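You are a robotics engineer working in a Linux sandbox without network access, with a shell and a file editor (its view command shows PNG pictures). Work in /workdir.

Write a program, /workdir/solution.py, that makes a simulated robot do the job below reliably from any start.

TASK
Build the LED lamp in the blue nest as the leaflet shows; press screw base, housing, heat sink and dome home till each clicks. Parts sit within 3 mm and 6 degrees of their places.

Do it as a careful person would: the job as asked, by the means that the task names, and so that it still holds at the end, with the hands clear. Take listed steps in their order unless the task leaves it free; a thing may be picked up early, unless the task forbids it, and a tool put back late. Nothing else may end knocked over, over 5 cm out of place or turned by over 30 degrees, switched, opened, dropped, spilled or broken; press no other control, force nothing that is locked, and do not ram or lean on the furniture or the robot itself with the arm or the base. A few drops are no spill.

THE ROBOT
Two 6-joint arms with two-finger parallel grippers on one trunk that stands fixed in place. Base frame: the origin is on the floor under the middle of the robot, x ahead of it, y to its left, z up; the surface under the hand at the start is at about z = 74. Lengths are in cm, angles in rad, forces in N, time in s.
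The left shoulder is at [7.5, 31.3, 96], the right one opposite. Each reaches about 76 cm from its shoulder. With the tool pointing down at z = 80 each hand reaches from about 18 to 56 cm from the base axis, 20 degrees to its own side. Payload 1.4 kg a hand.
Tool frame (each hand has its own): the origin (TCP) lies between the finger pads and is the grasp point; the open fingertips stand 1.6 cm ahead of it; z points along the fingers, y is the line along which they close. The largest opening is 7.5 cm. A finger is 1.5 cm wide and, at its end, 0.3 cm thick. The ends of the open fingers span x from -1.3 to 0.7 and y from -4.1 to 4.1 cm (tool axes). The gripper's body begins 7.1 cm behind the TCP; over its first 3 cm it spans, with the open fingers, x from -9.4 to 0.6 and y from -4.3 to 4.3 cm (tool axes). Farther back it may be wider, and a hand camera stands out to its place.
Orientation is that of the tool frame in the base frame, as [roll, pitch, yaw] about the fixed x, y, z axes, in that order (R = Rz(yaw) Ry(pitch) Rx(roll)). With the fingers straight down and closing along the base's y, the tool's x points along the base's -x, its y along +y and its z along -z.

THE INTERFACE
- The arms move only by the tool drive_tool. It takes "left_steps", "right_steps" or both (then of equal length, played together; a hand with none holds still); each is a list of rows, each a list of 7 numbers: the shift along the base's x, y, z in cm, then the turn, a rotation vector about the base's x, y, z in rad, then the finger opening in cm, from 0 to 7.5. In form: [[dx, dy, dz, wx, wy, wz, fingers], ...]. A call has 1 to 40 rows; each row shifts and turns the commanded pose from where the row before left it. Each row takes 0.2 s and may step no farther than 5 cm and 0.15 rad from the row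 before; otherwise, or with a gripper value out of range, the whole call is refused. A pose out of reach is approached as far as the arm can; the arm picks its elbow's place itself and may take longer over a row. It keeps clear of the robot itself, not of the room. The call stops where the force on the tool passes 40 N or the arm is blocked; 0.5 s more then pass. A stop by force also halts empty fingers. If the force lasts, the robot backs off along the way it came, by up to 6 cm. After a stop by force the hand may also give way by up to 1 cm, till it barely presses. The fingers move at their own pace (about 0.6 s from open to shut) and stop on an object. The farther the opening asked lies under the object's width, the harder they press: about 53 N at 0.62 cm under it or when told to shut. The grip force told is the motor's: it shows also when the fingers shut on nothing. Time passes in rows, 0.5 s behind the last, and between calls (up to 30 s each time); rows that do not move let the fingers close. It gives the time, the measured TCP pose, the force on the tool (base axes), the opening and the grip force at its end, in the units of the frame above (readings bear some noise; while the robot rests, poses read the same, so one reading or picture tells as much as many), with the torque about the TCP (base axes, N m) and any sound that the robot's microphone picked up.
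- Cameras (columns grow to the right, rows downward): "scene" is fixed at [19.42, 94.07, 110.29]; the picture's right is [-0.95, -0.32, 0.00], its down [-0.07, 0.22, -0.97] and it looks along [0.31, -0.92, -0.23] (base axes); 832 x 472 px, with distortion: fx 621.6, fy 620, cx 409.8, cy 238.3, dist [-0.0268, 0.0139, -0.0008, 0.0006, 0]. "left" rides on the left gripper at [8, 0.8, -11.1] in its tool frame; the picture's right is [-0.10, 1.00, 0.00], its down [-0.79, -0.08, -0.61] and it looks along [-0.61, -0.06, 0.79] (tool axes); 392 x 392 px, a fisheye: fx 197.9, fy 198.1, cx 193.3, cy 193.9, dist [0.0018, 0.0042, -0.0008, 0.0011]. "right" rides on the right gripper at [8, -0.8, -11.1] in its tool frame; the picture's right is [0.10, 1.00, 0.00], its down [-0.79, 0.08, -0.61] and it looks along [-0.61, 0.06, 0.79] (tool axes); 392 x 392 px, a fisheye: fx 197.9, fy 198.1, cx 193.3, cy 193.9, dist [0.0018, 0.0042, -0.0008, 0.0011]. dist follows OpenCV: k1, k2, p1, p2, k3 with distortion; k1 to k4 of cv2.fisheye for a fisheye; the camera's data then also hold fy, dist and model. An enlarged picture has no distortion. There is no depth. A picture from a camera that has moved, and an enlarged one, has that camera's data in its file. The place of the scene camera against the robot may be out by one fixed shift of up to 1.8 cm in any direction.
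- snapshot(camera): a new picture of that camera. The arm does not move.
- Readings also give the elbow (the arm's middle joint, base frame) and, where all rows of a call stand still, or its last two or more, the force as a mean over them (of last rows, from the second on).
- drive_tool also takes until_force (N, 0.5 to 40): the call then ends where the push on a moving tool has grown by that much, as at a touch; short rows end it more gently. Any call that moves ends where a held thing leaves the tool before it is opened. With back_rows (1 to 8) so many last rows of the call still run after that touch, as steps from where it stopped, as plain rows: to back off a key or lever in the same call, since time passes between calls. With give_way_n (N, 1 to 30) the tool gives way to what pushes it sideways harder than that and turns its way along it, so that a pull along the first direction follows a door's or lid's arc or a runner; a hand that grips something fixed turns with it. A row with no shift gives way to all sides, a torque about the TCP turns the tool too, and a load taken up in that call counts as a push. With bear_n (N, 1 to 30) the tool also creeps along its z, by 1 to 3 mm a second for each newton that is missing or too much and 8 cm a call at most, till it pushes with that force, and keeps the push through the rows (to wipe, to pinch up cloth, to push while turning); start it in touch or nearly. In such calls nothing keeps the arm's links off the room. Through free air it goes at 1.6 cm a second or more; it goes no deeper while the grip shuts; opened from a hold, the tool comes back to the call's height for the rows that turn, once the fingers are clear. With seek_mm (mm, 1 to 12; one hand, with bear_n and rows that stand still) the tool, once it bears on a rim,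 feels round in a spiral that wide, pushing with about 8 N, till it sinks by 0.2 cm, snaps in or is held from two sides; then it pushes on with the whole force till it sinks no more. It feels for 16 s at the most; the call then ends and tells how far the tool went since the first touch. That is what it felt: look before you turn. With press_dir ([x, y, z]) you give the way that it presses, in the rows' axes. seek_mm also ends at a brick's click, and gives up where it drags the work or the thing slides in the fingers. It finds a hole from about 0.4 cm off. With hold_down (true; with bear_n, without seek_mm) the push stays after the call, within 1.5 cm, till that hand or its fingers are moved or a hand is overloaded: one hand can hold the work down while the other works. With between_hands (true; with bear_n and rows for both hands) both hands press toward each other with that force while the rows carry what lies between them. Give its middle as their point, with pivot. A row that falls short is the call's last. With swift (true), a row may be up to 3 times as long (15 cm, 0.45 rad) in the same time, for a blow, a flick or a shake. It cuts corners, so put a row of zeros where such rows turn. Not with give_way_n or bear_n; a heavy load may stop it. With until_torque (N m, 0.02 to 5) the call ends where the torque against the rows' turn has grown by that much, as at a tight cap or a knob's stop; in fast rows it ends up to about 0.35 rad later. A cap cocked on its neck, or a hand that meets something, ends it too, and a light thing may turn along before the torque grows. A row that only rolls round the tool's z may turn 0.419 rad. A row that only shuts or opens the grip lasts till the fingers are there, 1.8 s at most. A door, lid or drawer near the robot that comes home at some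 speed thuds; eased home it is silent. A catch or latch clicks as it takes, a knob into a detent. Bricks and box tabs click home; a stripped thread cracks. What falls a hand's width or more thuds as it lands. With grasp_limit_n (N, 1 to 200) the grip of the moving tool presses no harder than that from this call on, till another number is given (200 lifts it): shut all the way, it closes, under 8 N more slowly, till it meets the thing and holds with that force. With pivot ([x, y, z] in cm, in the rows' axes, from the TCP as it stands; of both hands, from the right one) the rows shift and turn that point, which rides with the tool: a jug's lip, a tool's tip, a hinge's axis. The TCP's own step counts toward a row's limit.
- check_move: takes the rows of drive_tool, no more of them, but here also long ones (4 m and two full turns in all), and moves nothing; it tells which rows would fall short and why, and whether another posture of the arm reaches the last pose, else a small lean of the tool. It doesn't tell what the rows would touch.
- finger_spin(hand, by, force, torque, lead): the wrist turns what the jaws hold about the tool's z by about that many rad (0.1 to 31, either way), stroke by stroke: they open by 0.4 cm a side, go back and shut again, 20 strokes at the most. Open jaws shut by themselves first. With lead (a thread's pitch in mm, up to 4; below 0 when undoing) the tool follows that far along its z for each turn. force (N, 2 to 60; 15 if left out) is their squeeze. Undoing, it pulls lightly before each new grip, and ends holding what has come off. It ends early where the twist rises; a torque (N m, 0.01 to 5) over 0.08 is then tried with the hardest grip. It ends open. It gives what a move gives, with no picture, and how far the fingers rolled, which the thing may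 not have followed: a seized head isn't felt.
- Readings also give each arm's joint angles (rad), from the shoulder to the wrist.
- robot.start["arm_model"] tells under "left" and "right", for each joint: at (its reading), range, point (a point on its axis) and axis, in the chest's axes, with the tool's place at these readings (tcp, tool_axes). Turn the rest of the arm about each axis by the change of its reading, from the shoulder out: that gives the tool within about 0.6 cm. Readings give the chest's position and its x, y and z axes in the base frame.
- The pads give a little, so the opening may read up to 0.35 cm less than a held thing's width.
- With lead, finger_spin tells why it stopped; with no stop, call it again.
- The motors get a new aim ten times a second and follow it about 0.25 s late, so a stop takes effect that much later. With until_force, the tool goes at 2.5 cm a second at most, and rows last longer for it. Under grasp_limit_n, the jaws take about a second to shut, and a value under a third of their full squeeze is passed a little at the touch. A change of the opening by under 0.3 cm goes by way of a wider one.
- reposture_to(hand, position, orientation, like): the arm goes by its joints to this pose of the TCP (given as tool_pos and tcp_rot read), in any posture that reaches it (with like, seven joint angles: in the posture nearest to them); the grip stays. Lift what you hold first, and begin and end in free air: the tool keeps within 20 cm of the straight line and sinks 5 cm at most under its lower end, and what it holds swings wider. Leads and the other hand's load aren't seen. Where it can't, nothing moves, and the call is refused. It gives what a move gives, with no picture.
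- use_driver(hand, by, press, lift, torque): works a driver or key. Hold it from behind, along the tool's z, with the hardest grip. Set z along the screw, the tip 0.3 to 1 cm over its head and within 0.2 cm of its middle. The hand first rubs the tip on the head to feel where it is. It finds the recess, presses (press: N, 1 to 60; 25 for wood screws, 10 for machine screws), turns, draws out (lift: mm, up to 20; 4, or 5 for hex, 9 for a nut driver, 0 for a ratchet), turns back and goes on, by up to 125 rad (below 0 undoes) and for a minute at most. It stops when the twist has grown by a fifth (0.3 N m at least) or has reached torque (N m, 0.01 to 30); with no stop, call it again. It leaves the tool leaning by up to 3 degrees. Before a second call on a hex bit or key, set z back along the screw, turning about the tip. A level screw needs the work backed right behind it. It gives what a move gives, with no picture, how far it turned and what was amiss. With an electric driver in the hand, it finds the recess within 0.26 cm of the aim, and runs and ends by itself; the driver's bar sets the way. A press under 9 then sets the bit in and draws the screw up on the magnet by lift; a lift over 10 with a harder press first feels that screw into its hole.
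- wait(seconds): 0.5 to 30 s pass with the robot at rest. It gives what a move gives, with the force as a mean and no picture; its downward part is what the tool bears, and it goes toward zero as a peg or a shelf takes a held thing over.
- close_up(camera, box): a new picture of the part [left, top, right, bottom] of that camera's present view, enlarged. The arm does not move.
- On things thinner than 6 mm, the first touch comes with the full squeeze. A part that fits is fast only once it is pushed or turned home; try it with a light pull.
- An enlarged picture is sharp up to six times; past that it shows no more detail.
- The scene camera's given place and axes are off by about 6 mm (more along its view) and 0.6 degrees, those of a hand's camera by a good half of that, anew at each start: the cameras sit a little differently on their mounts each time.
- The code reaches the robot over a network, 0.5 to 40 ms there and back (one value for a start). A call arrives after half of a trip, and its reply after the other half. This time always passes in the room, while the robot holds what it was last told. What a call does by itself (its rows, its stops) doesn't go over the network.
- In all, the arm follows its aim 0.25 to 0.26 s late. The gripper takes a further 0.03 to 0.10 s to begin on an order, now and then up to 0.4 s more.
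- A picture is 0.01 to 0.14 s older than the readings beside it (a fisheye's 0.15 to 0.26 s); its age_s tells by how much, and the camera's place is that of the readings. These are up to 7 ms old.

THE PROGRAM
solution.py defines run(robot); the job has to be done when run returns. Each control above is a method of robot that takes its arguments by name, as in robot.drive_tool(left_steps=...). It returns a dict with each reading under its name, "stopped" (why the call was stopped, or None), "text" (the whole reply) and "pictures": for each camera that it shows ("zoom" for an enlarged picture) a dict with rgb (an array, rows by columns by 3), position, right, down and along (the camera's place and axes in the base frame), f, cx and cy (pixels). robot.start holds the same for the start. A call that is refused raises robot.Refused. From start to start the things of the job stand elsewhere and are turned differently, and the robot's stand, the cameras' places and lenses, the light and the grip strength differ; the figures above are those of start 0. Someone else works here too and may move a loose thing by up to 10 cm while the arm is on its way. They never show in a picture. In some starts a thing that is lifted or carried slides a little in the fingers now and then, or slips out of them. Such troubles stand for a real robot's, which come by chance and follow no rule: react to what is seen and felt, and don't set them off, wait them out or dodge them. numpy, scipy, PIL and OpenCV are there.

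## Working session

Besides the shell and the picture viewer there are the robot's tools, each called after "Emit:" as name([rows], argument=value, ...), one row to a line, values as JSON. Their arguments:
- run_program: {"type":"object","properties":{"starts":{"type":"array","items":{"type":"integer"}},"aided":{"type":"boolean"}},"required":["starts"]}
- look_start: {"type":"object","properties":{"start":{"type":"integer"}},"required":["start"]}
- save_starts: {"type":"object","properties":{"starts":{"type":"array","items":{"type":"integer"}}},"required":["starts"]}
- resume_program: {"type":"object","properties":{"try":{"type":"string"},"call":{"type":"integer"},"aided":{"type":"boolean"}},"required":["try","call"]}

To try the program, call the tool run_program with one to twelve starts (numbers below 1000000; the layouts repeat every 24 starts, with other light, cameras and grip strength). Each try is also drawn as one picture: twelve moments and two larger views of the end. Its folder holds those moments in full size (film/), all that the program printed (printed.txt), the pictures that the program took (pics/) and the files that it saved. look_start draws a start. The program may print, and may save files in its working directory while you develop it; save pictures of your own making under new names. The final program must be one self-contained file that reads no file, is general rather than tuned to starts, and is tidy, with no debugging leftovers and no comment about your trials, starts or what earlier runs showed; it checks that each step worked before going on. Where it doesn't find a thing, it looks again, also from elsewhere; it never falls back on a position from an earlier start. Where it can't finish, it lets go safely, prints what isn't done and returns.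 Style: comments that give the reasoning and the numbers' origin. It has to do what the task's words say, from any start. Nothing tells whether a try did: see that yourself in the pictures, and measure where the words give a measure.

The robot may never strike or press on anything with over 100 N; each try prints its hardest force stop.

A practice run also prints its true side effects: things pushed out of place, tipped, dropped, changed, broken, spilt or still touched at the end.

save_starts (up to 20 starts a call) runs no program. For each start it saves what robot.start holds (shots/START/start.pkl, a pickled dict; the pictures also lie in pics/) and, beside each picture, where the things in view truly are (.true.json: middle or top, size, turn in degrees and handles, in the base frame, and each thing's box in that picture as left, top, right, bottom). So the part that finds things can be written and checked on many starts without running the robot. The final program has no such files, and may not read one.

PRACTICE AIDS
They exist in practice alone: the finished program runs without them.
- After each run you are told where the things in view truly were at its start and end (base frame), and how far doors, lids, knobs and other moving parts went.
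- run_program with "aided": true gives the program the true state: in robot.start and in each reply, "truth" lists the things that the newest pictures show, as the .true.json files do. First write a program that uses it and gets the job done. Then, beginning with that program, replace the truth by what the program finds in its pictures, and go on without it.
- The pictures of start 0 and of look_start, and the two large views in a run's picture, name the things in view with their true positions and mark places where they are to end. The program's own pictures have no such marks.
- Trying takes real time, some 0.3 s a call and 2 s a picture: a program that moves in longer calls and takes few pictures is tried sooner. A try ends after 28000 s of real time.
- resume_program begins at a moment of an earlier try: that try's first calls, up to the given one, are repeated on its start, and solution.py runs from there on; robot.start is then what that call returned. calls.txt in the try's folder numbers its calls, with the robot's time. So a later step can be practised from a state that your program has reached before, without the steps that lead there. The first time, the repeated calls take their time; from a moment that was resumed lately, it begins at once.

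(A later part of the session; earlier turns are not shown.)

```bash
cd /workdir/dev; cat build.sh; wc -l src/*; cat src/6_job.py
```

```text
#!/bin/bash
# build.sh dev|final
cd /workdir/dev
python3 - <<'PY'
import glob
parts=[open(f).read().strip('\n') for f in sorted(glob.glob('src/*.py'))]
open('lamp.py','w').write(parts[0]+'\n\n'+'\n\n\n'.join(parts[1:])+'\n')
PY
python3 -c "import lamp" || exit 1
if [ "$1" = final ]; then cp lamp.py ../solution.py; else cat > ../solution.py <<PY
import os
os.environ['OMP_NUM_THREADS']=os.environ['OPENBLAS_NUM_THREADS']='1'
import sys; sys.path.insert(0,'/workdir/dev')
import debug
def run(robot): debug.run(robot,'${1:-full}')
PY
fi
   18 src/0_head.py
  418 src/1_vision.py
  194 src/2_shapes.py
  216 src/3_arm.py
  123 src/4_find.py
  238 src/5_bench.py
  651 src/6_job.py
 1858 total
# ---------------------------------------------------------------- the job


def grip_on(part, yaw, tilt):
    """The tool's pose in the part's frame: pads on its axis, fingertips at their height."""
    axes = tool_axes(yaw, tilt)
    lowest = min((axes @ (x, 0, 1.55))[2] for x in (-0.5, 0.65))
    return pose(np.r_[-(axes @ PAD)[:2], part.tips - lowest], axes)


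class Step:
    """One step of the leaflet: a part is fetched and seated."""

    def __init__(self, bench, part):
        self.bench, self.where, self.part = bench, bench.where, part
        self.arm = self.watcher = None
        self.grip = None  # the tool's planned pose in the part's frame
        self.end = 0.0  # the part's planned turn on its seat
        self.held = None  # the part's pose in the hand
        self.taken_at = None  # the tool's pose, as read, and the part's when it left the table
        self.at_lamp = False
        self.searches = 0

    def run(self):
        """Work until the part sits; each round goes on from where the last one left it."""
        self.bench.in_work, troubled = self.part, False
        for _ in range(10):
            with reported():
                if troubled:
                    self.draw_back()
                troubled = True
                if self.held is None and self.at_lamp:
                    if self.sits_right():
                        self.bench.done.append(self.part)
                        return
                    self.take()
                else:
                    if self.held is None:
                        self.pick(keyed=self.part.keyed or self.part is SLEEVE)
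                    self.carry()
                self.insert()
                self.release()
                troubled = False
        self.let_go()
        raise Trouble(f"the {self.part.name} could not be seated")

    def set_aside(self):
        """Move the part to the nearest bare spot where the growing lamp will not be in the way."""
        with reported():
            self.pick(keyed=False)
            self.arm.go(raised(self.arm.tool, 8))
            view, back = self.arm.snapshot(), inverse(self.arm.camera)
            here, nest = self.where[self.part][:3, 3], self.where[NEST][:3, 3]
            for shift in np.vstack([ring(far, 0, 24) for far in range(3, 20)]):
                patch = here + shift + np.vstack([ring(r, 0) for r in (1, 2.5, self.part.radius + 3)])
                pixels = view.pixels(apply(back, patch))
                if (shift[0] < 2 and np.linalg.norm(here + shift - nest) > 10
                        and view.holds(pixels).all() and is_green(view.colours(pixels)).all()):
                    self.put_down(shift)
                    return
        self.let_go()

    # ------------------------------------------------------------ picking

    def plan(self, keyed):
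        """Choose the easiest arm and grip that take the part and bring it home."""
        bench, part = self.bench, self.part
        here, seat = upright(self.where[part]), upright(bench.seat_of(part))
        options = []
        for arm in bench.arms:
            take, put = arm.bearing(here[:3, 3]), arm.bearing(seat[:3, 3])
            # The farther an arm is stretched, the coarser it moves; that counts most at the lamp.
            stretch = (arm.stretch(here[:3, 3]) + 1.5 * arm.stretch(seat[:3, 3])) / 20
            if part.keyed:
                yaws = np.arange(0, 2, 1 / len(part.widths)) * np.pi
            else:
                yaws = take - heading(here) + np.radians(range(-120, 121, 10))
            for yaw in yaws:
                for end in [0, np.pi] if keyed else [put - heading(seat) - yaw]:
                    twists = wrapped(np.array([heading(here) + yaw - take, heading(seat) + end + yaw - put]))
                    # Tipped by about 0.5 rad, the hand reaches far and its camera sees into the seat.
                    for tilt in np.radians([10, 20, 27, 33, 39, 45]):
                        cost = twists ** 2 @ (1, 1.5) + 12 * (tilt - 0.5) ** 2 + stretch
                        options.append((cost, arm, grip_on(part, yaw, tilt), end))
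        options.sort(key=lambda option: option[0])
        hand = hand_points(max(part.widths) + 1.8)
        # Ever smaller demands: room round the hand, rad to spare in the joints, share out of sight.
        for room, spare, hidden in ((1.2, 0.12, 0.2), (0.6, 0.06, 0.2), (0.3, 0.03, 0.35), (0.0, 0.0, 0.6)):
            for _, arm, grip, end in options:
                take, put = here @ grip, seat @ spun(end) @ grip
                if (bench.room(apply(take, hand), part) > room
                        and all(bench.hidden(part, (raised(take, h) @ arm.mount)[:3, 3], room) < hidden
                                for h in (0, 4))
                        and all(arm.reaches(T, spare)
                                for T in (raised(put, part.entry + 3), raised(take, 7), take, put))):
                    self.arm, self.watcher, self.grip, self.end = arm, bench.other(arm), grip, end
                    return
        del self.where[part]
        raise Trouble(f"there is no way to reach the {part.name}")

    def sight(self, reach):
        """See where the part stands on the table, from close by. Gives the picture."""
        part, camera, T = self.part, self.arm.camera, self.where[self.part]
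        view = self.arm.close_up(apply(T, part.bounds(reach)))
        others = self.bench.hands() + self.bench.scenery(part)
        if reach > 1:  # after a long move, the hand's height is as uncertain as its place
            # Seen from its edge, the driver board is like any straight line: its holder shows where it is.
            kind, place = (HOLDER, ON_HOLDER[BOARD]) if part is BOARD else (part, np.eye(4))
            guesses = along_sight(T @ inverse(place), camera, reach, 0.6)
            found, T = recognise(kind, view, camera, guesses, others, reach)
            T, reach = T @ place, 0.5
        else:
            found = 1.0
        guesses = [T]
        if part is BOARD:  # the camera's lean of some degrees would mix up its many upright edges
            guesses = [upright(T) @ pose(axes=turn((lean, 0, 0))) for lean in np.linspace(-0.09, 0.09, 5)]
            others.append(Node(T @ inverse(ON_HOLDER[BOARD]), HOLDER.solids, show=False))
        score, self.where[part] = max(
            (recognise(part, view, camera, [guess], others, reach, T[2, 3]) for guess in guesses),
            key=lambda result: result[0])
        if min(found, score) < 0.45:
            del self.where[part]
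            raise Trouble(f"the {part.name} is not where it was seen")
        return view

    def follow(self, reach):
        """Sight the part where it stands still: what seems its shift is the arm's error."""
        if self.at_lamp:
            self.measure(reach)
            return
        before = self.where[self.part]
        self.sight(reach)
        self.arm.drift[:3] -= (self.where[self.part] - before)[:3, 3]
        self.where[self.part] = pose(before[:3, 3], self.where[self.part][:3, :3])

    def hover(self, over):
        """Bring the open hand to this pose, or as far above it as is safe, and sight the part."""
        bench = self.bench
        while bench.room(apply(over, hand_points(7.5))) < 2.2:  # the arm may be out by 2 cm
            over = raised(over, 0.3)
        bench.park(self.watcher)
        self.arm.open_wide()
        bench.travel(self.arm, over)
        if np.linalg.norm((over - self.where[NEST])[:2, 3]) < 11 and bench.sight_nest(self.arm, 3.0):
            self.sight(3.0)
        else:
            self.follow(3.0)

    def read_ribs(self):
        """Turn the sleeve's frame to its slot. Seen along the slot, the ribs hardly show."""
        self.plan(keyed=False)
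        arm, evidence = self.arm, np.zeros(len(RIB_TURNS))
        for twist in (0, 0.7, -0.7, 0.35, -0.35, 1.1, -1.1):
            over = raised(upright(self.where[SLEEVE]) @ spun(twist) @ self.grip, 6.2)
            hidden = self.bench.hidden(SLEEVE, (over @ arm.mount)[:3, 3], 0.5)
            if twist and (hidden > 0.35 or not arm.reaches(over)):
                continue
            self.hover(over)
            view = self.sight(0.5)
            others = self.bench.hands() + self.bench.scenery(SLEEVE)
            evidence += rib_evidence(view, arm.camera, self.where[SLEEVE], others)
            best = RIB_TURNS[evidence.argmax()]
            rivals = evidence[np.abs(wrapped(RIB_TURNS - best, np.pi)) > 0.25]
            if evidence.max() > 1.5 * rivals.max() + 0.08:
                break
        self.where[SLEEVE] = self.where[SLEEVE] @ spun(wrapped(best, np.pi))

    def grip_error(self):
        """How far the tool is beside and above its planned grip."""
        error = difference(self.arm.tool, upright(self.where[self.part]) @ self.grip)
        return np.linalg.norm(error[:2]), error[2]

    def reach_round(self):
        """Steer the open fingers down round the part, with a look after each step."""
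        steering = Steering(self.arm)
        clear = self.part.clear + 0.4
        aside, above = self.grip_error()
        for attempt in range(22):
            if above > clear + 0.6:
                height = max(clear, above - 2.0 * (attempt == 0 or aside < 0.6))
            elif aside < 0.35:  # half of the gap beside each finger
                height = 0.0 if above < 0.7 else 0.35
            else:
                height = np.clip(above, 0, clear)
            steering.toward(raised(upright(self.where[self.part]) @ self.grip, height), 0.8)
            self.follow(0.8)
            aside, above = self.grip_error()
            if aside < 0.1 + 0.01 * attempt and abs(above) < 0.1 + 0.005 * attempt:
                return
        raise Trouble(f"the fingers do not come to the {self.part.name}")

    def holds(self):
        # The pads give, so the opening reads up to 0.35 cm under the width.
        return -0.45 < self.arm.opening - self.part.width(self.grip) < 0.25

    def take(self):
        """Shut the fingers on the part, again if they sit badly."""
        arm, part, width = self.arm, self.part, self.part.width(self.grip)
        for attempt in range(3):
            # Fingers that are already beside the part must not close in on it from one side.
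            lopsided = abs((inverse(arm.tool) @ self.where[part])[1, 3]) * (self.grip_error()[1] < part.clear)
            arm.set_fingers(width + (1.2 if part is DIODES else 1.6) + 2 * lopsided)
            self.reach_round()
            arm.set_fingers(max(width - 0.7, 0), rows=6, grasp_limit_n=part.squeeze)
            arm.set_fingers(0, rows=1)
            self.follow(0.8)
            aside, above = self.grip_error()
            # Fingertips 0.25 cm too low would land on the lamp before the part is home.
            if self.holds() and aside < 0.4 and -0.2 - 0.04 * attempt < above < 0.25 + 0.08 * attempt:
                self.held = inverse(arm.tool) @ self.where[part]
                return
        raise Trouble(f"the fingers get no good hold of the {part.name}")

    def pick(self, keyed):
        part = self.part
        if part not in self.where:
            self.bench.survey([part], first=self.searches)  # a view that misled once would do so again
            self.searches += 1
        if part not in self.where:
            raise Trouble(f"the {part.name} is nowhere to be seen")
        if part is BASE and self.where[part][2, 2] < np.cos(np.pi / 8):
            Righting(self.bench, part).run()
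        if keyed and part is SLEEVE:
            self.read_ribs()
        for _ in range(2):
            planned = self.where[part]
            self.plan(keyed)
            self.hover(raised(upright(planned) @ self.grip, part.clear + 1.2))
            if np.linalg.norm((self.where[part] - planned)[:2, 3]) < 0.6:
                break
        self.take()
        self.taken_at = self.arm.read, self.where[part]
        self.arm.go(raised(self.arm.tool, 2.5), 0.5)
        self.check_grip()

    def check_grip(self):
        if self.held is not None and not self.holds():
            self.held = None
            if self.at_lamp:  # then it has most likely dropped onto its seat
                self.where[self.part] = raised(self.where[self.part], -self.offset()[2, 3])
            else:
                del self.where[self.part]
            raise Trouble(f"the {self.part.name} has slipped out of the fingers")

    # ------------------------------------------------------------ seeing the part at the lamp

    def post_watcher(self, tool):
        """Put the free hand where its camera sees the lamp square to the working hand's view."""
        bench, watcher = self.bench, self.watcher
        height = max(bench.lamp_top() + 3, TABLE + 11)
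        for angle in np.radians([85, 70, 100, 55]):
            yaw = facing(tool) - watcher.sign * angle
            place = self.where[NEST][:2, 3] - 14.5 * np.array([np.cos(yaw), np.sin(yaw)])
            T = pose((*place, height), tool_axes(yaw, 0.55))
            if watcher.reaches(T) and bench.room(apply(T, hand_points(7.5))) > 1.5:
                break
        watcher.open_wide()
        watcher.drift = watcher.drift_at_nest.copy()
        bench.travel(watcher, T)
        bench.take_bearings(watcher)

    def track(self):
        """Let a held part go with the hand; gives its pose."""
        if self.held is not None:
            self.where[self.part] = self.arm.tool @ self.held
        return self.where[self.part]

    def sunk(self):
        """Whether the part is the driver board, so deep in the sleeve that only its tab shows."""
        return self.part is BOARD and self.at_lamp and self.offset()[2, 3] < 0.8

    def covered(self):
        """Whether the fingers hide even that tab."""
        return self.sunk() and self.grip_error()[1] < 0.6

    def search_both(self, views, lamp, reach):
        """Find the lamp and then the part in both close-ups, roughly. Gives the part's pose."""
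        part, whole = self.part, joined(list(lamp.values()))
        for arm, view in zip((self.arm, self.watcher), views):
            others = [Node(self.track(), part.solids), *self.bench.hands()]
            guesses = along_sight(whole.T, arm.camera, 0.7 * reach, 0.3)
            found = search(view, arm.camera, whole.solids, guesses, others, reach, 0.06)[0]
< truncated lines 309-364 >
...   return True

    def measure(self, reach=0.0):
        """See the part and the lamp, searching more widely if they are not where expected."""
        # A true fit bears out 0.6 to 0.95 of the edges, one that is 2 mm out under 0.4.
        for reach, least in ((reach, 0.62), (1.0, 0.55), (1.5, 0.5), (0.5, 0.42)):
            if reach > 1:
                for arm in self.bench.arms:
                    self.bench.sight_nest(arm, 3.0)
            if self.match(reach, least):
                return
        raise Trouble(f"the {self.part.name} is not to be made out at the lamp")

    # ------------------------------------------------------------ placing

    def offset(self):
        """The part's pose on its seat, without such turns about its axis as do not matter."""
        part = self.part
        T = inverse(self.bench.seat_of(part)) @ self.where[part]
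        spare = heading(T) - (wrapped(heading(T), np.pi) if part.keyed or part is SLEEVE else 0)
        return T @ spun(-spare)

    def way_in(self):
        """Where over its seat the part should be: off the axis while it has a loose thing to enter."""
        part = self.part
        if self.offset()[2, 3] < part.entry - 0.5:
            return np.zeros(2)
        return apply(inverse(self.bench.seat_of(part)) @ self.where[part.on], part.on.height * UP)[:2]

    def tool_for(self, height):
        """The tool's pose that puts the held part square over its seat, at this height."""
        bench, seat = self.bench, self.bench.seat_of(self.part)
        goal = seat @ pose((*self.way_in(), height)) @ inverse(seat @ self.offset()) @ self.arm.tool
        if bench.done and height < self.part.entry:
            # A hand that followed the lamp as it pushed it would tip it: lead it back instead.
            tip = difference(bench.seat_of(BASE), self.where[BASE])[3:]
            tip *= max(1 - 0.01 / (np.linalg.norm(tip) + 1e-9), 0)
            goal = moved(self.where[BASE], np.r_[0, 0, 0, tip]) @ inverse(self.where[BASE]) @ goal
        return goal

    def carry(self):
        """Bring the part over the lamp and the other hand's camera beside it."""
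        bench, arm = self.bench, self.arm
        seat = upright(bench.seat_of(self.part)) @ spun(self.end)
        over = raised(seat, bench.lamp_top() + 2.0 - seat[2, 3]) @ inverse(self.held)
        arm.drift = arm.drift_at_nest.copy()
        bench.travel(arm, over, hanging=np.linalg.norm(self.held[:3, 3]))
        self.check_grip()
        self.track()
        self.post_watcher(over)
        bench.take_bearings(arm)
        self.measure(0.8)
        self.at_lamp = True

    def insert(self):
        """Lower the part, with a look after each step, until it is home or sticks."""
        arm, part, caught = self.arm, self.part, self.bench.caught
        steering, snags, seen_home, leeway, in_doubt = Steering(arm), 0, 0, 0.08, False
        for attempt in range(60):
            offset = self.offset()
            aside, height = np.linalg.norm(offset[:2, 3] - self.way_in()), offset[2, 3]
            gap, pushed = height - part.entry, -arm.lead[2]
            # Once the base is loose under the housing, the next click may be its own.
            in_doubt |= part is HOUSING and not caught
            if part.clicks:
                # A click may go unheard. On the catch's nose a part stands 0.05 to 0.1 cm too high.
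                seen_home = (seen_home + 1) * (pushed > 1.0 and height < 0.04)
                if seen_home > 1 or seen_home and pushed > 2.2:
                    caught.add(part)
                if part in caught and (pushed > 1.7 or not in_doubt):
                    return
            elif height < 0.15:
                # No wall centres the diode board: it stays where the hand leaves it.
                if part is not DIODES or aside < leeway:
                    return
                leeway += 0.02
            # The catches take 2 to 4 N; from about 11 N on the lamp tips in the nest.
            if pushed > (2.2 if part.clicks and height < 0.3 else 1.2) or (gap < 0 and aside > 0.45):
                snags += 1
                if snags > 1 and gap < -0.3:  # it will stay there for a new grip
                    return
                arm.relax(lift=0.6)
                steering = Steering(arm)
            else:
                if gap < -0.2:
                    goal = max(height - 0.6, -0.25 if part.clicks else 0.03)
                elif gap < 0.45 and aside < (0.11 if gap > 0.1 else 0.15):  # the chamfers take 0.15 cm
                    goal = height - 0.3
                else:
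                    goal = min(height, part.entry + max(0.25, 2 * aside, 0.35 * gap, gap - 1.5))
                steering.toward(self.tool_for(goal), pace=0.25)
            self.check_grip()
            if attempt == 0:  # the first step turns the wrist through its play
                self.track()
                self.bench.sight_nest(arm, 1.5)
            self.measure()
        raise Trouble(f"the {part.name} does not go in")

    def release(self):
        arm, part, width = self.arm, self.part, self.part.width(self.grip)
        arm.relax()
        self.held = None
        if arm.opening < width + 0.8:
            if part is BOARD:  # opened wider in the sleeve's mouth, the fingertips would take it along
                arm.set_fingers(0.65, rows=1)
                arm.go(raised(arm.tool, 0.8), 0.4)
            arm.set_fingers(width + 1.5, rows=3)
        arm.go(raised(arm.tool, part.clear + 1.7), 0.8)

    def sits_right(self):
        """Whether the released part is in its place. If it is not on the lamp at all, it is forgotten."""
        bench, part = self.bench, self.part
        self.arm.open_wide()
        bench.sight_nest(self.arm, 1.5)
        try:
            self.measure(0.4)
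        except Trouble:
            self.where[part] = bench.seat_of(part)  # let go, it may have dropped or sprung there
            if part not in bench.caught and not self.match(0.4, 0.62):
                self.at_lamp = False
                del self.where[part]
                raise
        if part.clicks:  # its catch holds it exactly in place
            if part in bench.caught:
                self.where[part] = bench.seat_of(part)
            return part in bench.caught
        error = difference(self.offset(), np.eye(4))
        # A little inside the task's 3 mm and 6 degrees, for what the cameras may be out.
        return np.linalg.norm(error[:3]) < 0.25 and np.linalg.norm(error[3:]) < np.radians(5)

    def draw_back(self):
        """Get clear after a trouble. A held part stays in the hand unless it is well into the lamp."""
        for arm in self.bench.arms:
            arm.relax()
        if self.arm is None:
            return
        with reported():
            self.check_grip()
        if self.held is None or self.at_lamp and self.offset()[2, 3] < self.part.entry - 0.3:
            self.release()

    def put_down(self, shift):
        """Stand the part on the table, this far from where it was taken."""
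        arm, (read, stood) = self.arm, self.taken_at
        self.bench.park(self.watcher)
        over = pose(shift + 1.5 * UP) @ moved(read, arm.drift)
        self.bench.travel(arm, over, hanging=np.linalg.norm(self.held[:3, 3]))
        for _ in range(12):
            if arm.lead[2] > -0.8:  # about 2 N more than friction
                arm.step(np.r_[-0.3 * UP, 0, 0, 0])
        self.where[self.part] = pose(shift) @ stood
        self.release()

    def let_go(self):
        self.draw_back()
        if self.held is not None:
            self.put_down(np.zeros(3))


class Righting(Step):
    """Stands a tipped base up: shut fingertips dip into its mouth and draw the upper lip over."""

    # From its foot: out to the side that it leans to, and up. The lip is at (1.0, 2.7).
    WAY = ((2.6, 4.6), (2.6, 3.6), (2.6, 2.7), (2.3, 2.15), (-0.2, 2.15))

    def run(self):
        self.arm, axes = self.choose_hand()
        self.watcher = self.bench.other(self.arm)
        self.hover(self.way(axes)[0])
        self.arm.set_fingers(0)
        steering = Steering(self.arm)
        for stage in range(len(self.WAY)):
            self.follow(1.5)
            steering.toward(self.way(axes)[stage], pace=0.25)
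        self.arm.go(raised(self.arm.tool, 2.5), 0.5)
        self.where[BASE] = pose((*self.where[BASE][:2, 3], TABLE))  # the pick's first look checks this

    def sight(self, reach):
        """At a wrong distance the thread still fits, one turn out. So each distance is fitted by itself."""
        camera, others = self.arm.camera, self.bench.hands() + self.bench.scenery(BASE)
        view = self.arm.close_up(apply(self.where[BASE], TIPPED.bounds(reach)))
        score, self.where[BASE] = max(
            (recognise(TIPPED, view, camera, [guess], others, reach)
             for guess in along_sight(self.where[BASE], camera, reach + 0.6, 0.6)), key=lambda result: result[0])
        if score < 0.6:
            del self.where[BASE]
            raise Trouble("the tipped screw base is not where it was seen")

    def way(self, axes):
        foot, side = self.where[BASE][:3, 3], unit(self.where[BASE][:3, 2] * (1, 1, 0))
        return [pose(foot + out * side + up * UP - axes @ TIP, axes) for out, up in self.WAY]

    def choose_hand(self):
        """The nearer arm and the least twisted hand that have room, reach and a clear view all the way."""
        bench, foot = self.bench, self.where[BASE][:3, 3]
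        for twist in (0, 0.4, -0.4, 0.8, -0.8):
            for arm in sorted(bench.arms, key=lambda arm: arm.stretch(foot)):
                for tilt in (0.5, 0.25, 0.7, 0.0):
                    axes = tool_axes(arm.bearing(foot) + twist, tilt)
                    if all(bench.room(apply(T, hand_points(0)), BASE) > 1.2 and arm.reaches(T, 0.05)
                           and bench.hidden(BASE, (T @ arm.mount)[:3, 3], 0.3) < 0.35 for T in self.way(axes)):
                        return arm, axes
        del self.where[BASE]
        raise Trouble("there is no way to reach the tipped screw base")


class Pinch:
    """Clicks the base home under the lamp. Its catch answers only to a push on the base itself,
    so two shut hands pinch it between nest and housing and bear down."""

    # Over the nest's foot. Under 3.65 the fingertips meet the nest; over 4.2 they lift the housing.
    LEVEL = 4.0

    def __init__(self, bench):
        self.bench, self.arms, self.nest = bench, bench.arms, bench.where[NEST][:3, 3]
        # A nearly straight arm moves in jerks; it bends more if its hand comes a little from the front.
        self.yaw = 0.0
        while self.yaw < 0.3 and not all(arm.reaches(self.fingertips_at(arm, 1.5, self.LEVEL), 0.27)
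                                         for arm in self.arms):
            self.yaw += 0.04

    def run(self):
        self.bench.in_work = BASE
        for arm in self.arms:
            self.bench.park(arm)
        try:
            for arm in self.arms:
                self.approach(arm)
            self.bear_down()
        finally:
            self.withdraw()

    def fingertips_at(self, arm, radius, level):
        lean = turn((-0.85 * arm.sign, 0, 0))  # clear of the housing's flare
        axes = turn(self.yaw * arm.sign * UP) @ lean @ tool_axes(0, 0)
        return pose(self.nest + (0, arm.sign * radius, level) - axes @ TIP, axes)

    def sight(self, arm):
        """Where a hand's fingertips truly are, from the nest's foot."""
        if not self.bench.sight_nest(arm, 1.0):
            self.bench.take_bearings(arm)
        return apply(arm.tool, TIP) - self.nest

    def approach(self, arm):
        self.bench.travel(arm, self.fingertips_at(arm, 9, 12))
        self.bench.take_bearings(arm)
        if not self.bench.lamp_stands(arm):
            raise Trouble("the lamp does not stand in the nest")
        arm.set_fingers(0)
        arm.go(self.fingertips_at(arm, 5, 6.5))
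        steering = Steering(arm)
        for radius in (3.5, 2.6, 2.1, 1.85, *[1.7] * 8):  # they touch at 1.5
            self.sight(arm)
            goal = self.fingertips_at(arm, radius, self.LEVEL + 0.5 * (radius - 1.7))
            if radius == 1.7 and np.abs(difference(goal, arm.tool)).max() < 0.12:
                return
            steering.toward(goal)

    def bear_down(self):
        for _ in range(24):
            if BASE in self.bench.caught or min(arm.lead[2] for arm in self.arms) < -1.8:
                return
            tips = np.array([self.sight(arm) for arm in self.arms])
            if tips[:, 2].max() < 3.65:
                return
            # A tip creeps toward its command, so a command above it counts as height.
            creep = [max(arm.lead[2] + 0.1, 0) for arm in self.arms]
            higher = tips[:, 2] + creep - min(tips[:, 2].min(), self.LEVEL - 0.1)
            slack = [-arm.sign * arm.lead[1] < 0.9 for arm in self.arms]  # under 3 N, they slide
            for arm, tip, high, loose in zip(self.arms, tips, higher, slack):
                # A pinch at unequal heights would tip the lamp, one off its middle would turn it.
                inward = 0.2 * (loose and higher.max() < 0.2)
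                down = min(high, 0.25) * (high > 0.08) if any(slack) or higher.max() > 0.2 else 0.25
                arm.step(np.array([-0.5 * tip[0], -inward * arm.sign, -down, 0, 0, 0]))

    def withdraw(self):
        """Fingers under the housing must go out sideways before they may rise."""
        under = [arm for arm in self.arms if arm.tool[2, 3] < TABLE + 10]
        if len(under) == 2:  # both at once, as a push from one side undoes the catch
            left, right = ([np.r_[((0, 1.2 * arm.sign, 0, 0, 0, 0) - arm.lead) / 8, 0]] * 8 for arm in under)
            under[0].drive(left, **under[1].order(right))
        for arm in under:
            arm.go(self.fingertips_at(arm, 4, 5), 0.5)
            arm.go(self.fingertips_at(arm, 9, 12))
            arm.open_wide()


def build(bench):
    for arm in bench.arms:
        bench.calibrate_mount(arm)
    bench.survey(PARTS)
    Step(bench, BASE).run()
    for part in (SLEEVE, SINK, DOME):
        # Within 2.5 cm behind the housing, a part would be out of the fingers' reach.
        away = (bench.where[part] - bench.where[NEST])[:2, 3] if part in bench.where else np.zeros(2)
        if away[0] > 0 and np.linalg.norm(away) < HOUSING.radius + 2.5 + part.radius:
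            Step(bench, part).set_aside()
    for part in PARTS[1:]:
        Step(bench, part).run()
    for _ in range(5):
        if BASE not in bench.caught:
            with reported():
                Pinch(bench).run()


def run(robot):
    bench = Bench(robot)
    with reported():
        build(bench)
    for arm in bench.arms:
        with reported():
            bench.park(arm)
    undone = [part.name for part in PARTS if part not in (bench.caught if part.clicks else bench.done)]
    print("Not home: " + ", ".join(undone) + "." if undone else "The lamp is built; all four catches hold.")
```

```bash
cd /workdir/dev; cat src/5_bench.py; cat exps.py | head -150
```

```text
# ---------------------------------------------------------------- the bench


class Bench:
    """The two arms, and what is known of the things before them."""

    def __init__(self, robot):
        readings = dict(robot.start)
        self.arms = [Arm(robot, side, readings, self.hear) for side in ("left", "right")]
        self.where = {}  # the last seen pose of each kind
        self.done = []  # the parts that are in the lamp
        self.caught = set()  # those whose catch holds
        self.in_work = None

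    def hear(self, sound):
        """Keep count of the catches. The nest's is by far the weakest: about 1 N against the
        lamp's side undoes it. So what the part in work does not explain is put down to it."""
        if sound == "snap":
            self.caught.add(BASE if self.in_work in self.caught else self.in_work)
        elif sound == "pop" and self.caught:
            self.caught.remove(BASE if BASE in self.caught else max(self.caught, key=PARTS.index))

    def other(self, arm):
        return self.arms[arm is self.arms[0]]

    def hands(self):
        return [arm.hand() for arm in self.arms]

    def node(self, kind, shift=0.0, tilt=0.0, show=True):
        return Node(self.where[kind], kind.solids, shift, np.array([1, 1, kind.keyed]) * tilt, show)

    def scenery(self, but):
        """All other things, as far as they may hide one."""
        return [self.node(kind, show=False) for kind in (NEST, *PARTS) if kind in self.where and kind is not but]

    def lamp(self, play):
        """What stands in the nest, to be fitted: the clicked parts as one body, the loose ones singly."""
        nodes = {NEST: self.node(NEST)}
        if self.done:
            nodes[BASE] = joined([self.node(part) for part in self.done if part.clicks], 0.04, (0.015, 0.015, 0))
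            nodes[BASE].guess = self.seat_of(BASE)
        nodes.update({part: self.node(part, play, 0.3 * play) for part in self.done if not part.clicks})
        return nodes

    def note_lamp(self, nodes):
        """Take over the lamp's fitted poses. What was not seen has moved with the base."""
        if self.done:
            change = nodes[BASE].T @ inverse(self.where[BASE])
            for part in self.done:
                seen = part in nodes and nodes[part].quality > 0.5
                self.where[part] = nodes[part].T if seen else change @ self.where[part]

    def seat_of(self, part):
        """Where a part belongs: on the lamp's axis, turned like the thing that it goes into."""
        foot = NEST if part is BASE else BASE
        turned = heading(inverse(self.where[foot]) @ self.where[part.on]) if part.on in self.done else 0.0
        return self.where[foot] @ pose((part.seat - foot.seat) * UP) @ spun(turned)

    def lamp_top(self):
        return max(self.where[kind][2, 3] + kind.height for kind in (NEST, *self.done))

    # ------------------------------------------------------------ getting about

    def park(self, arm, tilt=0.4):
        """Draw a hand back to its own side; first the other, if that stands in its way."""
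        x, y = (self.other(arm).tool - arm.tool)[:2, 3]
        if x < -8 and arm.sign * y > -6:
            self.park(self.other(arm))
        self.travel(arm, pose((30, 33 * arm.sign, TABLE + 22), tool_axes(-0.3 * arm.sign, tilt)))

    def travel(self, arm, goal, hanging=1.8):
        """Go up, across and down, with all that hangs under the TCP clear of parts and lamp."""
        start = arm.tool
        if np.linalg.norm(difference(goal, start) * (1, 1, 1, 10, 10, 10)) < 1.5:
            return
        way = np.linspace(start[:2, 3], goal[:2, 3], 20)
        top = TABLE + ON_HOLDER[BOARD][2, 3] + BOARD.height
        if self.done and np.linalg.norm(way - self.where[NEST][:2, 3], axis=1).min() < 18:
            top = max(top, self.lamp_top())
        level = top + hanging + 2.0
        if start[2, 3] < level - 0.7:
            arm.go(raised(start, level - start[2, 3]), 1.5)
        swing = facing(goal) - facing(start)
        if abs(swing) > 2.5:  # the short way round might run the wrist into its stop
            arm.go(pose((*way[10], level + 1), turn(swing / 2 * UP) @ start[:3, :3]))
        if goal[2, 3] < level - 0.7:
            arm.go(raised(goal, level - goal[2, 3]))
        arm.go(goal)

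    def room(self, points, but=None):
        """The least distance of these points from everything on the table except one part."""
        posts = [(self.where[kind][:3, 3], kind.radius, kind.height)
                 for kind in PARTS if kind in self.where and kind is not but]
        posts += [(self.where[NEST][:3, 3], 2.4, NEST.height)]
        posts += [(apply(self.where[NEST], (x, y, 0)), 2.4, 1.0) for x in (-3.5, 0, 3.5) for y in (-2, 2)]
        if HOLDER in self.where:
            posts += [(apply(self.where[HOLDER], (5.4, 0, 0)), 2.0, 2.0)]
        gaps = [np.maximum(np.linalg.norm(points[:, :2] - foot[:2], axis=1) - radius,
                           points[:, 2] - foot[2] - height).min() for foot, radius, height in posts]
        # The robot's own stand ends at x = 15.3, 12 cm over the table.
        return min(*gaps, np.maximum(points[:, 0] - 16.0, points[:, 2] - TABLE - 13).min())

    def hidden(self, part, eye, margin):
        """The share of a part's outline, widened by a margin, that other things hide from there."""
        sight = apply(self.where[part], part.bounds(margin)) - eye
        far = np.linalg.norm(sight, axis=1)
        return np.any([thing.depth(eye, unit(sight)) < far - 2 for thing in self.scenery(part)], axis=0).mean()

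    # ------------------------------------------------------------ finding things

    def calibrate_mount(self, arm):
        """Find where the camera sits on its hand, from the outline of the open fingers."""
        outline = np.array(FINGER_OUTLINE) + (0, arm.opening / 2, 0)
        sides = [outline, outline * (1, -1, 1)]
        fingers = Node(np.eye(4), [Wire(side) for side in sides])
        for attempt in range(4):
            # Each time the hand looks down more steeply, for another background.
            self.park(arm, tilt=0.4 - 0.15 * attempt)
            view = arm.close_up(apply(arm.tool, np.vstack(sides) * (1, 1.15, 1)))
            guesses = [pose(far * arm.mount[:3, 2]) for far in np.linspace(-1.4, 1.4, 15)]
            T = search(view, arm.mount, fingers.solids, guesses, [], 1.2, 0.06)[0]
            camera = Node(inverse(T) @ arm.mount, shift=0.4, tilt=0.003)
            fit([(view, camera)], [fingers], 0.12)
            if camera.quality > 0.85:
                arm.mount = camera.T
                return

    def sight_nest(self, arm, reach):
        """Correct an arm's drift by the nest, which is screwed down. Tells whether it was seen."""
        nest, others = self.node(NEST), self.hands() + self.scenery(NEST)
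        view = arm.close_up(apply(nest.T, np.vstack([ring(6.8 + reach / 2, 0), ring(3 + reach / 2, 4.5)])))
        guesses = [T @ spun(a) for T in along_sight(nest.T, arm.camera, reach, 0.75) for a in (0, -0.05, 0.05)]
        best = Node(arm.camera)
        for T in search(view, arm.camera, NEST.solids, guesses, others, reach)[:4]:
            camera = Node(nest.T @ inverse(T) @ arm.camera, shift=1.5, tilt=0.06)
            fit([(view, camera)], [nest, *others], 0.35)
            best = max(best, camera, key=lambda node: node.quality)
            if best.quality > 0.75:
                break
        if best.quality > 0.55:
            arm.camera_is_at(best.T)
            arm.drift_at_nest = arm.drift.copy()
        return best.quality > 0.55

    def take_bearings(self, arm):
        """Sight the nest after a long move, by which an arm's drift changes by up to 3 cm."""
        if not (self.sight_nest(arm, 3.0) or self.find_nest(arm, arm.snapshot()) and self.sight_nest(arm, 1.0)):
            raise Trouble("the nest is not to be seen")

    def lamp_stands(self, arm):
        """Whether the dome is seen within 1 cm of its place; that far the loose lamp can lean."""
        seat = raised(self.where[NEST], DOME.seat)
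        view = arm.close_up(apply(seat, DOME.bounds(1.5)))
        return recognise(DOME, view, arm.camera, [seat], self.hands(), 1.0)[0] > 0.45

    def find_nest(self, arm, overview):
        """Find the nest by its blue. It stands level on the table, which shows how the camera leans."""
        spots = spots_on_table(overview, arm.camera, self.hands(), is_blue)
        for spot in sorted(spots[:4], key=lambda s: s[0]):  # the leaflet's blue lies farther off
            view = arm.close_up(spot + NEST.bounds(2))
            guesses = [pose(spot) @ spun(a) for a in np.radians(range(-180, 0, 5))]
            nest = Node(search(view, arm.camera, NEST.solids, guesses, self.hands(), 2.5, 0.2)[0],
                        NEST.solids, 4.0, 0.1)
            fit([(view, Node(arm.camera))], [nest, *self.hands()], 0.5)
            if nest.quality < 0.6 or not has_colours(NEST, view, arm.camera, nest.T, self.hands()):
                continue
            if NEST not in self.where:
                eye = arm.tool[:3, 3]
                level = pose(eye, turn(np.cross(nest.T[:3, 2], UP))) @ pose(-eye) @ nest.T
                self.where[NEST] = upright(raised(level, TABLE - level[2, 3]))
            same = min((self.where[NEST] @ spun(a) for a in (0, np.pi)),
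                       key=lambda T: abs(wrapped(heading(T) - heading(nest.T))))
            arm.camera_is_at(same @ inverse(nest.T) @ arm.camera)
            arm.drift_at_nest = arm.drift.copy()
            return True
        return False

    def identify(self, arm, spot, kinds):
        """Which part stands at this spot, by the shapes of these kinds. Gives (score, part, pose)."""
        view = arm.close_up(spot + np.vstack([ring(5, 0), ring(4, 5)]))
        results = []
        for kind, poses in STANCES:
            if kind in kinds:
                rise, guesses = poses[0][2, 3], [pose(spot) @ T for T in poses]
                score, T = recognise(kind, view, arm.camera, guesses, self.hands(), 3.0, TABLE + rise)
                # A wrong part only fits when it is put too near or too far, off the table.
                score *= -1.5 < T[2, 3] - TABLE < rise + 1.5
                results.append((score, BASE if kind is TIPPED else kind, T))
        return max(results, key=lambda result: result[0])

    def find_holder(self, arm, spot):
        """Whether the holder lies at this spot. The driver board is too thin to be found without it."""
        view = arm.close_up(spot + ring(14, 1))
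        guesses = [pose(spot) @ spun(a) for a in np.radians(range(0, 360, 4))]
        score, T = recognise(HOLDER, view, arm.camera, guesses, self.hands(), 7.0, TABLE)
        if score > 0.55:
            self.where[HOLDER] = upright(at_level(HOLDER, T, arm.camera, TABLE))
            self.where[BOARD] = self.where[HOLDER] @ ON_HOLDER[BOARD]
        return score > 0.55

    def look_round(self, arm, kinds, scores):
        """Take a closer look at each patch on the table that no known thing explains."""
        overview = arm.snapshot()
        if not self.find_nest(arm, overview) and NEST not in self.where:
            return
        tried = []
        while len(tried) < 16:
            known = [self.node(kind) for kind in scores if scores[kind] > 0.75]
            spots = spots_on_table(overview, arm.camera, self.hands() + known, lambda rgb: ~is_green(rgb))
            spots = [spot for spot in spots if all(np.linalg.norm(spot - old) > 2.5 for old in tried)]
            if not spots:
                return
            tried.append(spots[0])
            score, part, T = self.identify(arm, spots[0], kinds)
            if score > scores.get(part, 0.6):
                scores[part], self.where[part] = score, T
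            if (score < 0.6 or part is DIODES) and BOARD not in scores and self.find_holder(arm, spots[0]):
                scores[BOARD] = 1.0
            if BOARD in scores and DIODES in scores:
                scores[HOLDER] = 1.0

    def survey(self, wanted, first=0):
        """Look over the table, from one place after another, until the wanted parts are found."""
        for part in wanted:
            self.where.pop(part, None)
        scores = dict.fromkeys([NEST, *self.done], 1.0)
        kinds = {*PARTS, TIPPED} if wanted == [BASE] else {*PARTS} - {*self.done}
        # (x, y to the arm's own side, height, yaw toward the middle, tilt) of the hand
        places = ((36, 14, 26, 0.2, 0.3), (30, 16, 21, 0.3, 0.0), (44, 26, 22, 0.0, 0.35), (44, 6, 22, 0.7, 0.45))
        posts = [(arm, pose((x, y * arm.sign, TABLE + height), tool_axes(-yaw * arm.sign, tilt)))
                 for x, y, height, yaw, tilt in places for arm in self.arms]
        for arm, post in posts[first:] + posts[:first]:
            self.park(self.other(arm))
            self.travel(arm, post)
            arm.open_wide()
            self.look_round(arm, kinds, scores)
            if all(part in self.where for part in wanted):
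                return
from debug import *
def lampz(t): return ' '.join(f"{x['name'].split()[-1]} {x['centre']} t{x['tilt']}" for x in t if x['name'] in ('screw base','lamp housing'))
def restore(robot,run,name):
    """A Bench as it stood after that part's inspection in that run."""
    now=dict(robot.start)
    robot.start=pickle.load(open(f'/workdir/runs/{run}/start.pkl','rb')); job=Bench(robot); job.arms[0].readings.update(now)
    with open(f'/workdir/runs/{run}/state.pkl','rb') as f:
        while True:
            n,part,where,arms,caught=pickle.load(f)
            if part==name: break
    kinds={k.name:k for k in (*PARTS,NEST,HOLDER)}
    job.where.update({kinds[k]:v for k,v in where.items()}); job.caught={kinds[k] for k in caught}
    for a,s in zip(job.arms,arms): a.mount,a.drift,a.aim,a.fingers,a.drift_at_nest=s
    job.done=list(PARTS[:PARTS.index(kinds[name])+1])
    return job
def press(P):
    run=open('/workdir/dev/which').read().strip()
    b=restore(P,run,'diffuser dome'); n=b.where[NEST][:3,3]
    def after(r,a,*x):
        if all(np.linalg.norm(q.tool[:3,3]-n)<7 for q in b.arms):
            log('ST',a.side[0],*[f"{apply(q.tool,(0.05,0,1.55))-n} {q.lead[:3]} {np.array(q.readings[q.side+'_contact_force']).round(0).tolist()} |" for q in b.arms],S.truth['lamp housing']['yaw'],S.truth['lamp housing']['tilt'])
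            S.k=getattr(S,'k',0)+1
            if False:
                vs=[q.close_up(n+np.vstack([ring(3,3),ring(3,6)])) for q in b.arms]; log('PIC',*[v.id for v in vs])
    wrap(Arm,'step',after)
    lamp.press_base(b,4.05)
def watch(job):
    """log the true tip places after each drive near the lamp"""
    nest=job.where[NEST][:3,3]; drive=Arm.drive; sight=Bench.sight_nest.__wrapped__
    def d(a,rows,**k):
        r=drive(a,rows,**k)
        if a.tool[2,3]<TABLE+9 and a.opening<1:
            dr=a.drift.copy(); dn=a.drift_at_nest.copy(); t0=apply(a.tool,TIP)-nest
            ok=sight(job,a,1.0); t1=apply(a.tool,TIP)-nest; a.drift,a.drift_at_nest=dr,dn
            log('W',a.side[0],np.sum(rows,axis=0)[:3],'thought',t0,'seen',t1,ok,'lead',a.lead[:3],deg(a.lead[3:]),'F',a.readings[a.side+'_contact_force'],lampz(S.truth.values()))
        return r
    Arm.drive=d
def press2(P):
    job=restore(P,'031_start124','diffuser dome'); watch(job)
    for height in (4.05, 3.9, 4.15):
        if BASE not in job.caught:
            with reported(): lamp.press_base(job,height)
def peek(P):
    job=restore(P,'031_start124','diffuser dome'); nest=job.where[NEST][:3,3]; ims=[]
    job.arms[0].drift=np.r_[.35,-.8,.55,np.radians([-2.2,5.6,-.8])]; job.arms[1].drift=np.r_[-.15,-2.43,-.88,np.radians([-2,1.6,-4])]
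    for a in job.arms:
        ok=job.sight_nest(a,1.5)
        log('W',a.side,ok,apply(a.tool,TIP)-nest,a.readings[a.side+'_contact_force'],lampz(S.truth.values()))
        ims.append(cv2.resize(a.close_up(nest+np.vstack([ring(3,2),ring(3,8)])).rgb.astype(np.uint8),(400,400)))
    cv2.imwrite('peek.png',np.vstack(ims)[:,:,::-1])
def out(P):
    job=restore(P,'031_start124','diffuser dome'); nest=job.where[NEST][:3,3]
    a=job.arms[1]; a.drift=np.r_[-.17,-2.47,-.91,np.radians([-1.81,1.29,-4.06])]; a.aim=a.read; a.fingers=0
    log('W0',apply(a.tool,TIP)-nest,a.read[:3,3])
    watch(job)
    d=np.array([51.1,5.72,80.93])-a.read[:3,3]-(0.1,.15,0)
    for k in range(6): a.drive([np.r_[d/6,0,0,0,0]])
    for k in range(8):
        r=P.wait(seconds=0.5); log('W wait',r['right_tool_pos'],r['right_contact_force'],r['right_joint angles'])
def press3(P):
    import glob
    now=np.array(P.start['left_tool_pos']); run=open('/workdir/dev/which').read().strip()
    if run=='auto':
        run=min((d.split('/')[-2] for d in glob.glob('/workdir/runs/03[01]_*/log.txt')),key=lambda r:abs(P.start['t']-float(open(f'/workdir/runs/{r}/calls.txt').readlines()[int([l for l in open(f'/workdir/runs/{r}/log.txt') if 'INSPECT diffuser' in l][-1][1:].split()[0])-1].split()[1]))+np.linalg.norm(np.array(pickle.load(open(f'/workdir/runs/{r}/start.pkl','rb'))['chest position'])-P.start['chest position']))
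    log('RUN',run)
    job=restore(P,run,'diffuser dome')
    for a in job.arms:
        if np.linalg.norm(a.lead[:3])>2: a.aim=moved(a.read,np.r_[.2,0,.4,0,0,0])
    for k in range(5):
        p=Pinch(job)
        with reported(): p.run()
        if BASE in job.caught and k<4:
            a=job.arms[0 if job.where[NEST][1,3]>0 else 1]; a.set_fingers(0); a.go(p.fingertips_at(a,4.5,8)); job.sight_nest(a,2.0)
            a.go(p.fingertips_at(a,3.3,7.8),0.3)
            for i in range(20):
                if BASE in job.caught: a.step(np.r_[0,-.1*a.sign,0,0,0,0])
            log('POPPED',i,BASE not in job.caught); a.go(p.fingertips_at(a,9,12)); a.open_wide()
def tipper(P):
    b=Bench(P)
    for a in b.arms: b.calibrate_mount(a)
    b.survey(PARTS); rng=np.random.default_rng(int(abs(P.start['chest position'][1])*1e4+b.where[BASE][0,3]*100))
    a0=rng.uniform(0,6.3)
    def ready(s):
        for i in range(4):
            with reported():
                if BASE not in b.where: b.survey([BASE],i)
                if BASE not in b.where: log('X UNSEEN'); continue
                if b.where[BASE][2,2]<.92: Righting(b,BASE).run(); b.arms[0].snapshot(); b.arms[1].snapshot(); log('X AFTER',tr(BASE))
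                s.plan(False); s.hover(raised(upright(b.where[BASE])@s.grip,2.4)); return True
            s.draw_back()
    for k in range(4):
        s=Step(b,BASE)
        if not ready(s): log('X LOST',tr(BASE)); return
        a=s.arm; a.set_fingers(0); st=Steering(a); ang=a0+k*2.51; u=np.array([np.cos(ang),np.sin(ang),0]); R=(upright(b.where[BASE])@s.grip)[:3,:3]
        for out,h in ((-2.9,3.8),(-2.9,2.6),(-2.6,2.4),(-0.2,2.5)):
            with reported(): 
                w=b.where[BASE]; s.follow(1.5)
            b.where.setdefault(BASE,w)
            st.toward(pose(b.where[BASE][:3,3]+out*u+h*UP,R)@pose(-TIP),.25)
        a.go(raised(a.tool,3),.5); a.open_wide(); a.snapshot(); log('X TIPPED',f'dir {deg(wrapped(ang-facing(a.tool))):.0f}',tr(BASE)); del b.where[BASE]
    Step(b,BASE).run(); log('X DONE',tr(BASE))
def lost(P):
    import show
    b=restore(P,'054_start203','driver board'); rec=[x for x in show.records('54.203') if x[0]==221][0]
    s=Step(b,SINK); s.watcher,s.arm=b.arms; s.at_lamp=True; b.where[SINK]=rec[3][0].T; b.in_work=SINK
    for a,(v,c) in zip((s.arm,s.watcher),rec[2]): a.camera_is_at(c.T); a.aim=a.read
    s.arm.fingers=0; s.watcher.fingers=7.5
    s.grip=grip_on(SINK,facing(s.arm.tool)-heading(b.where[SINK]),np.radians(27))
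    s.release(); s.run(); log('X SEATED',[k.name for k in b.caught])
    s.take()
    for k in range(8):
        s.arm.step(np.r_[0.15*UP,0,0,0]); s.arm.snapshot(); log('X PULL',s.arm.lead[2],tr(SINK),tr(HOUSING))
    s.arm.step(np.r_[-1.2*UP,0,0,0],.2); s.release()
```

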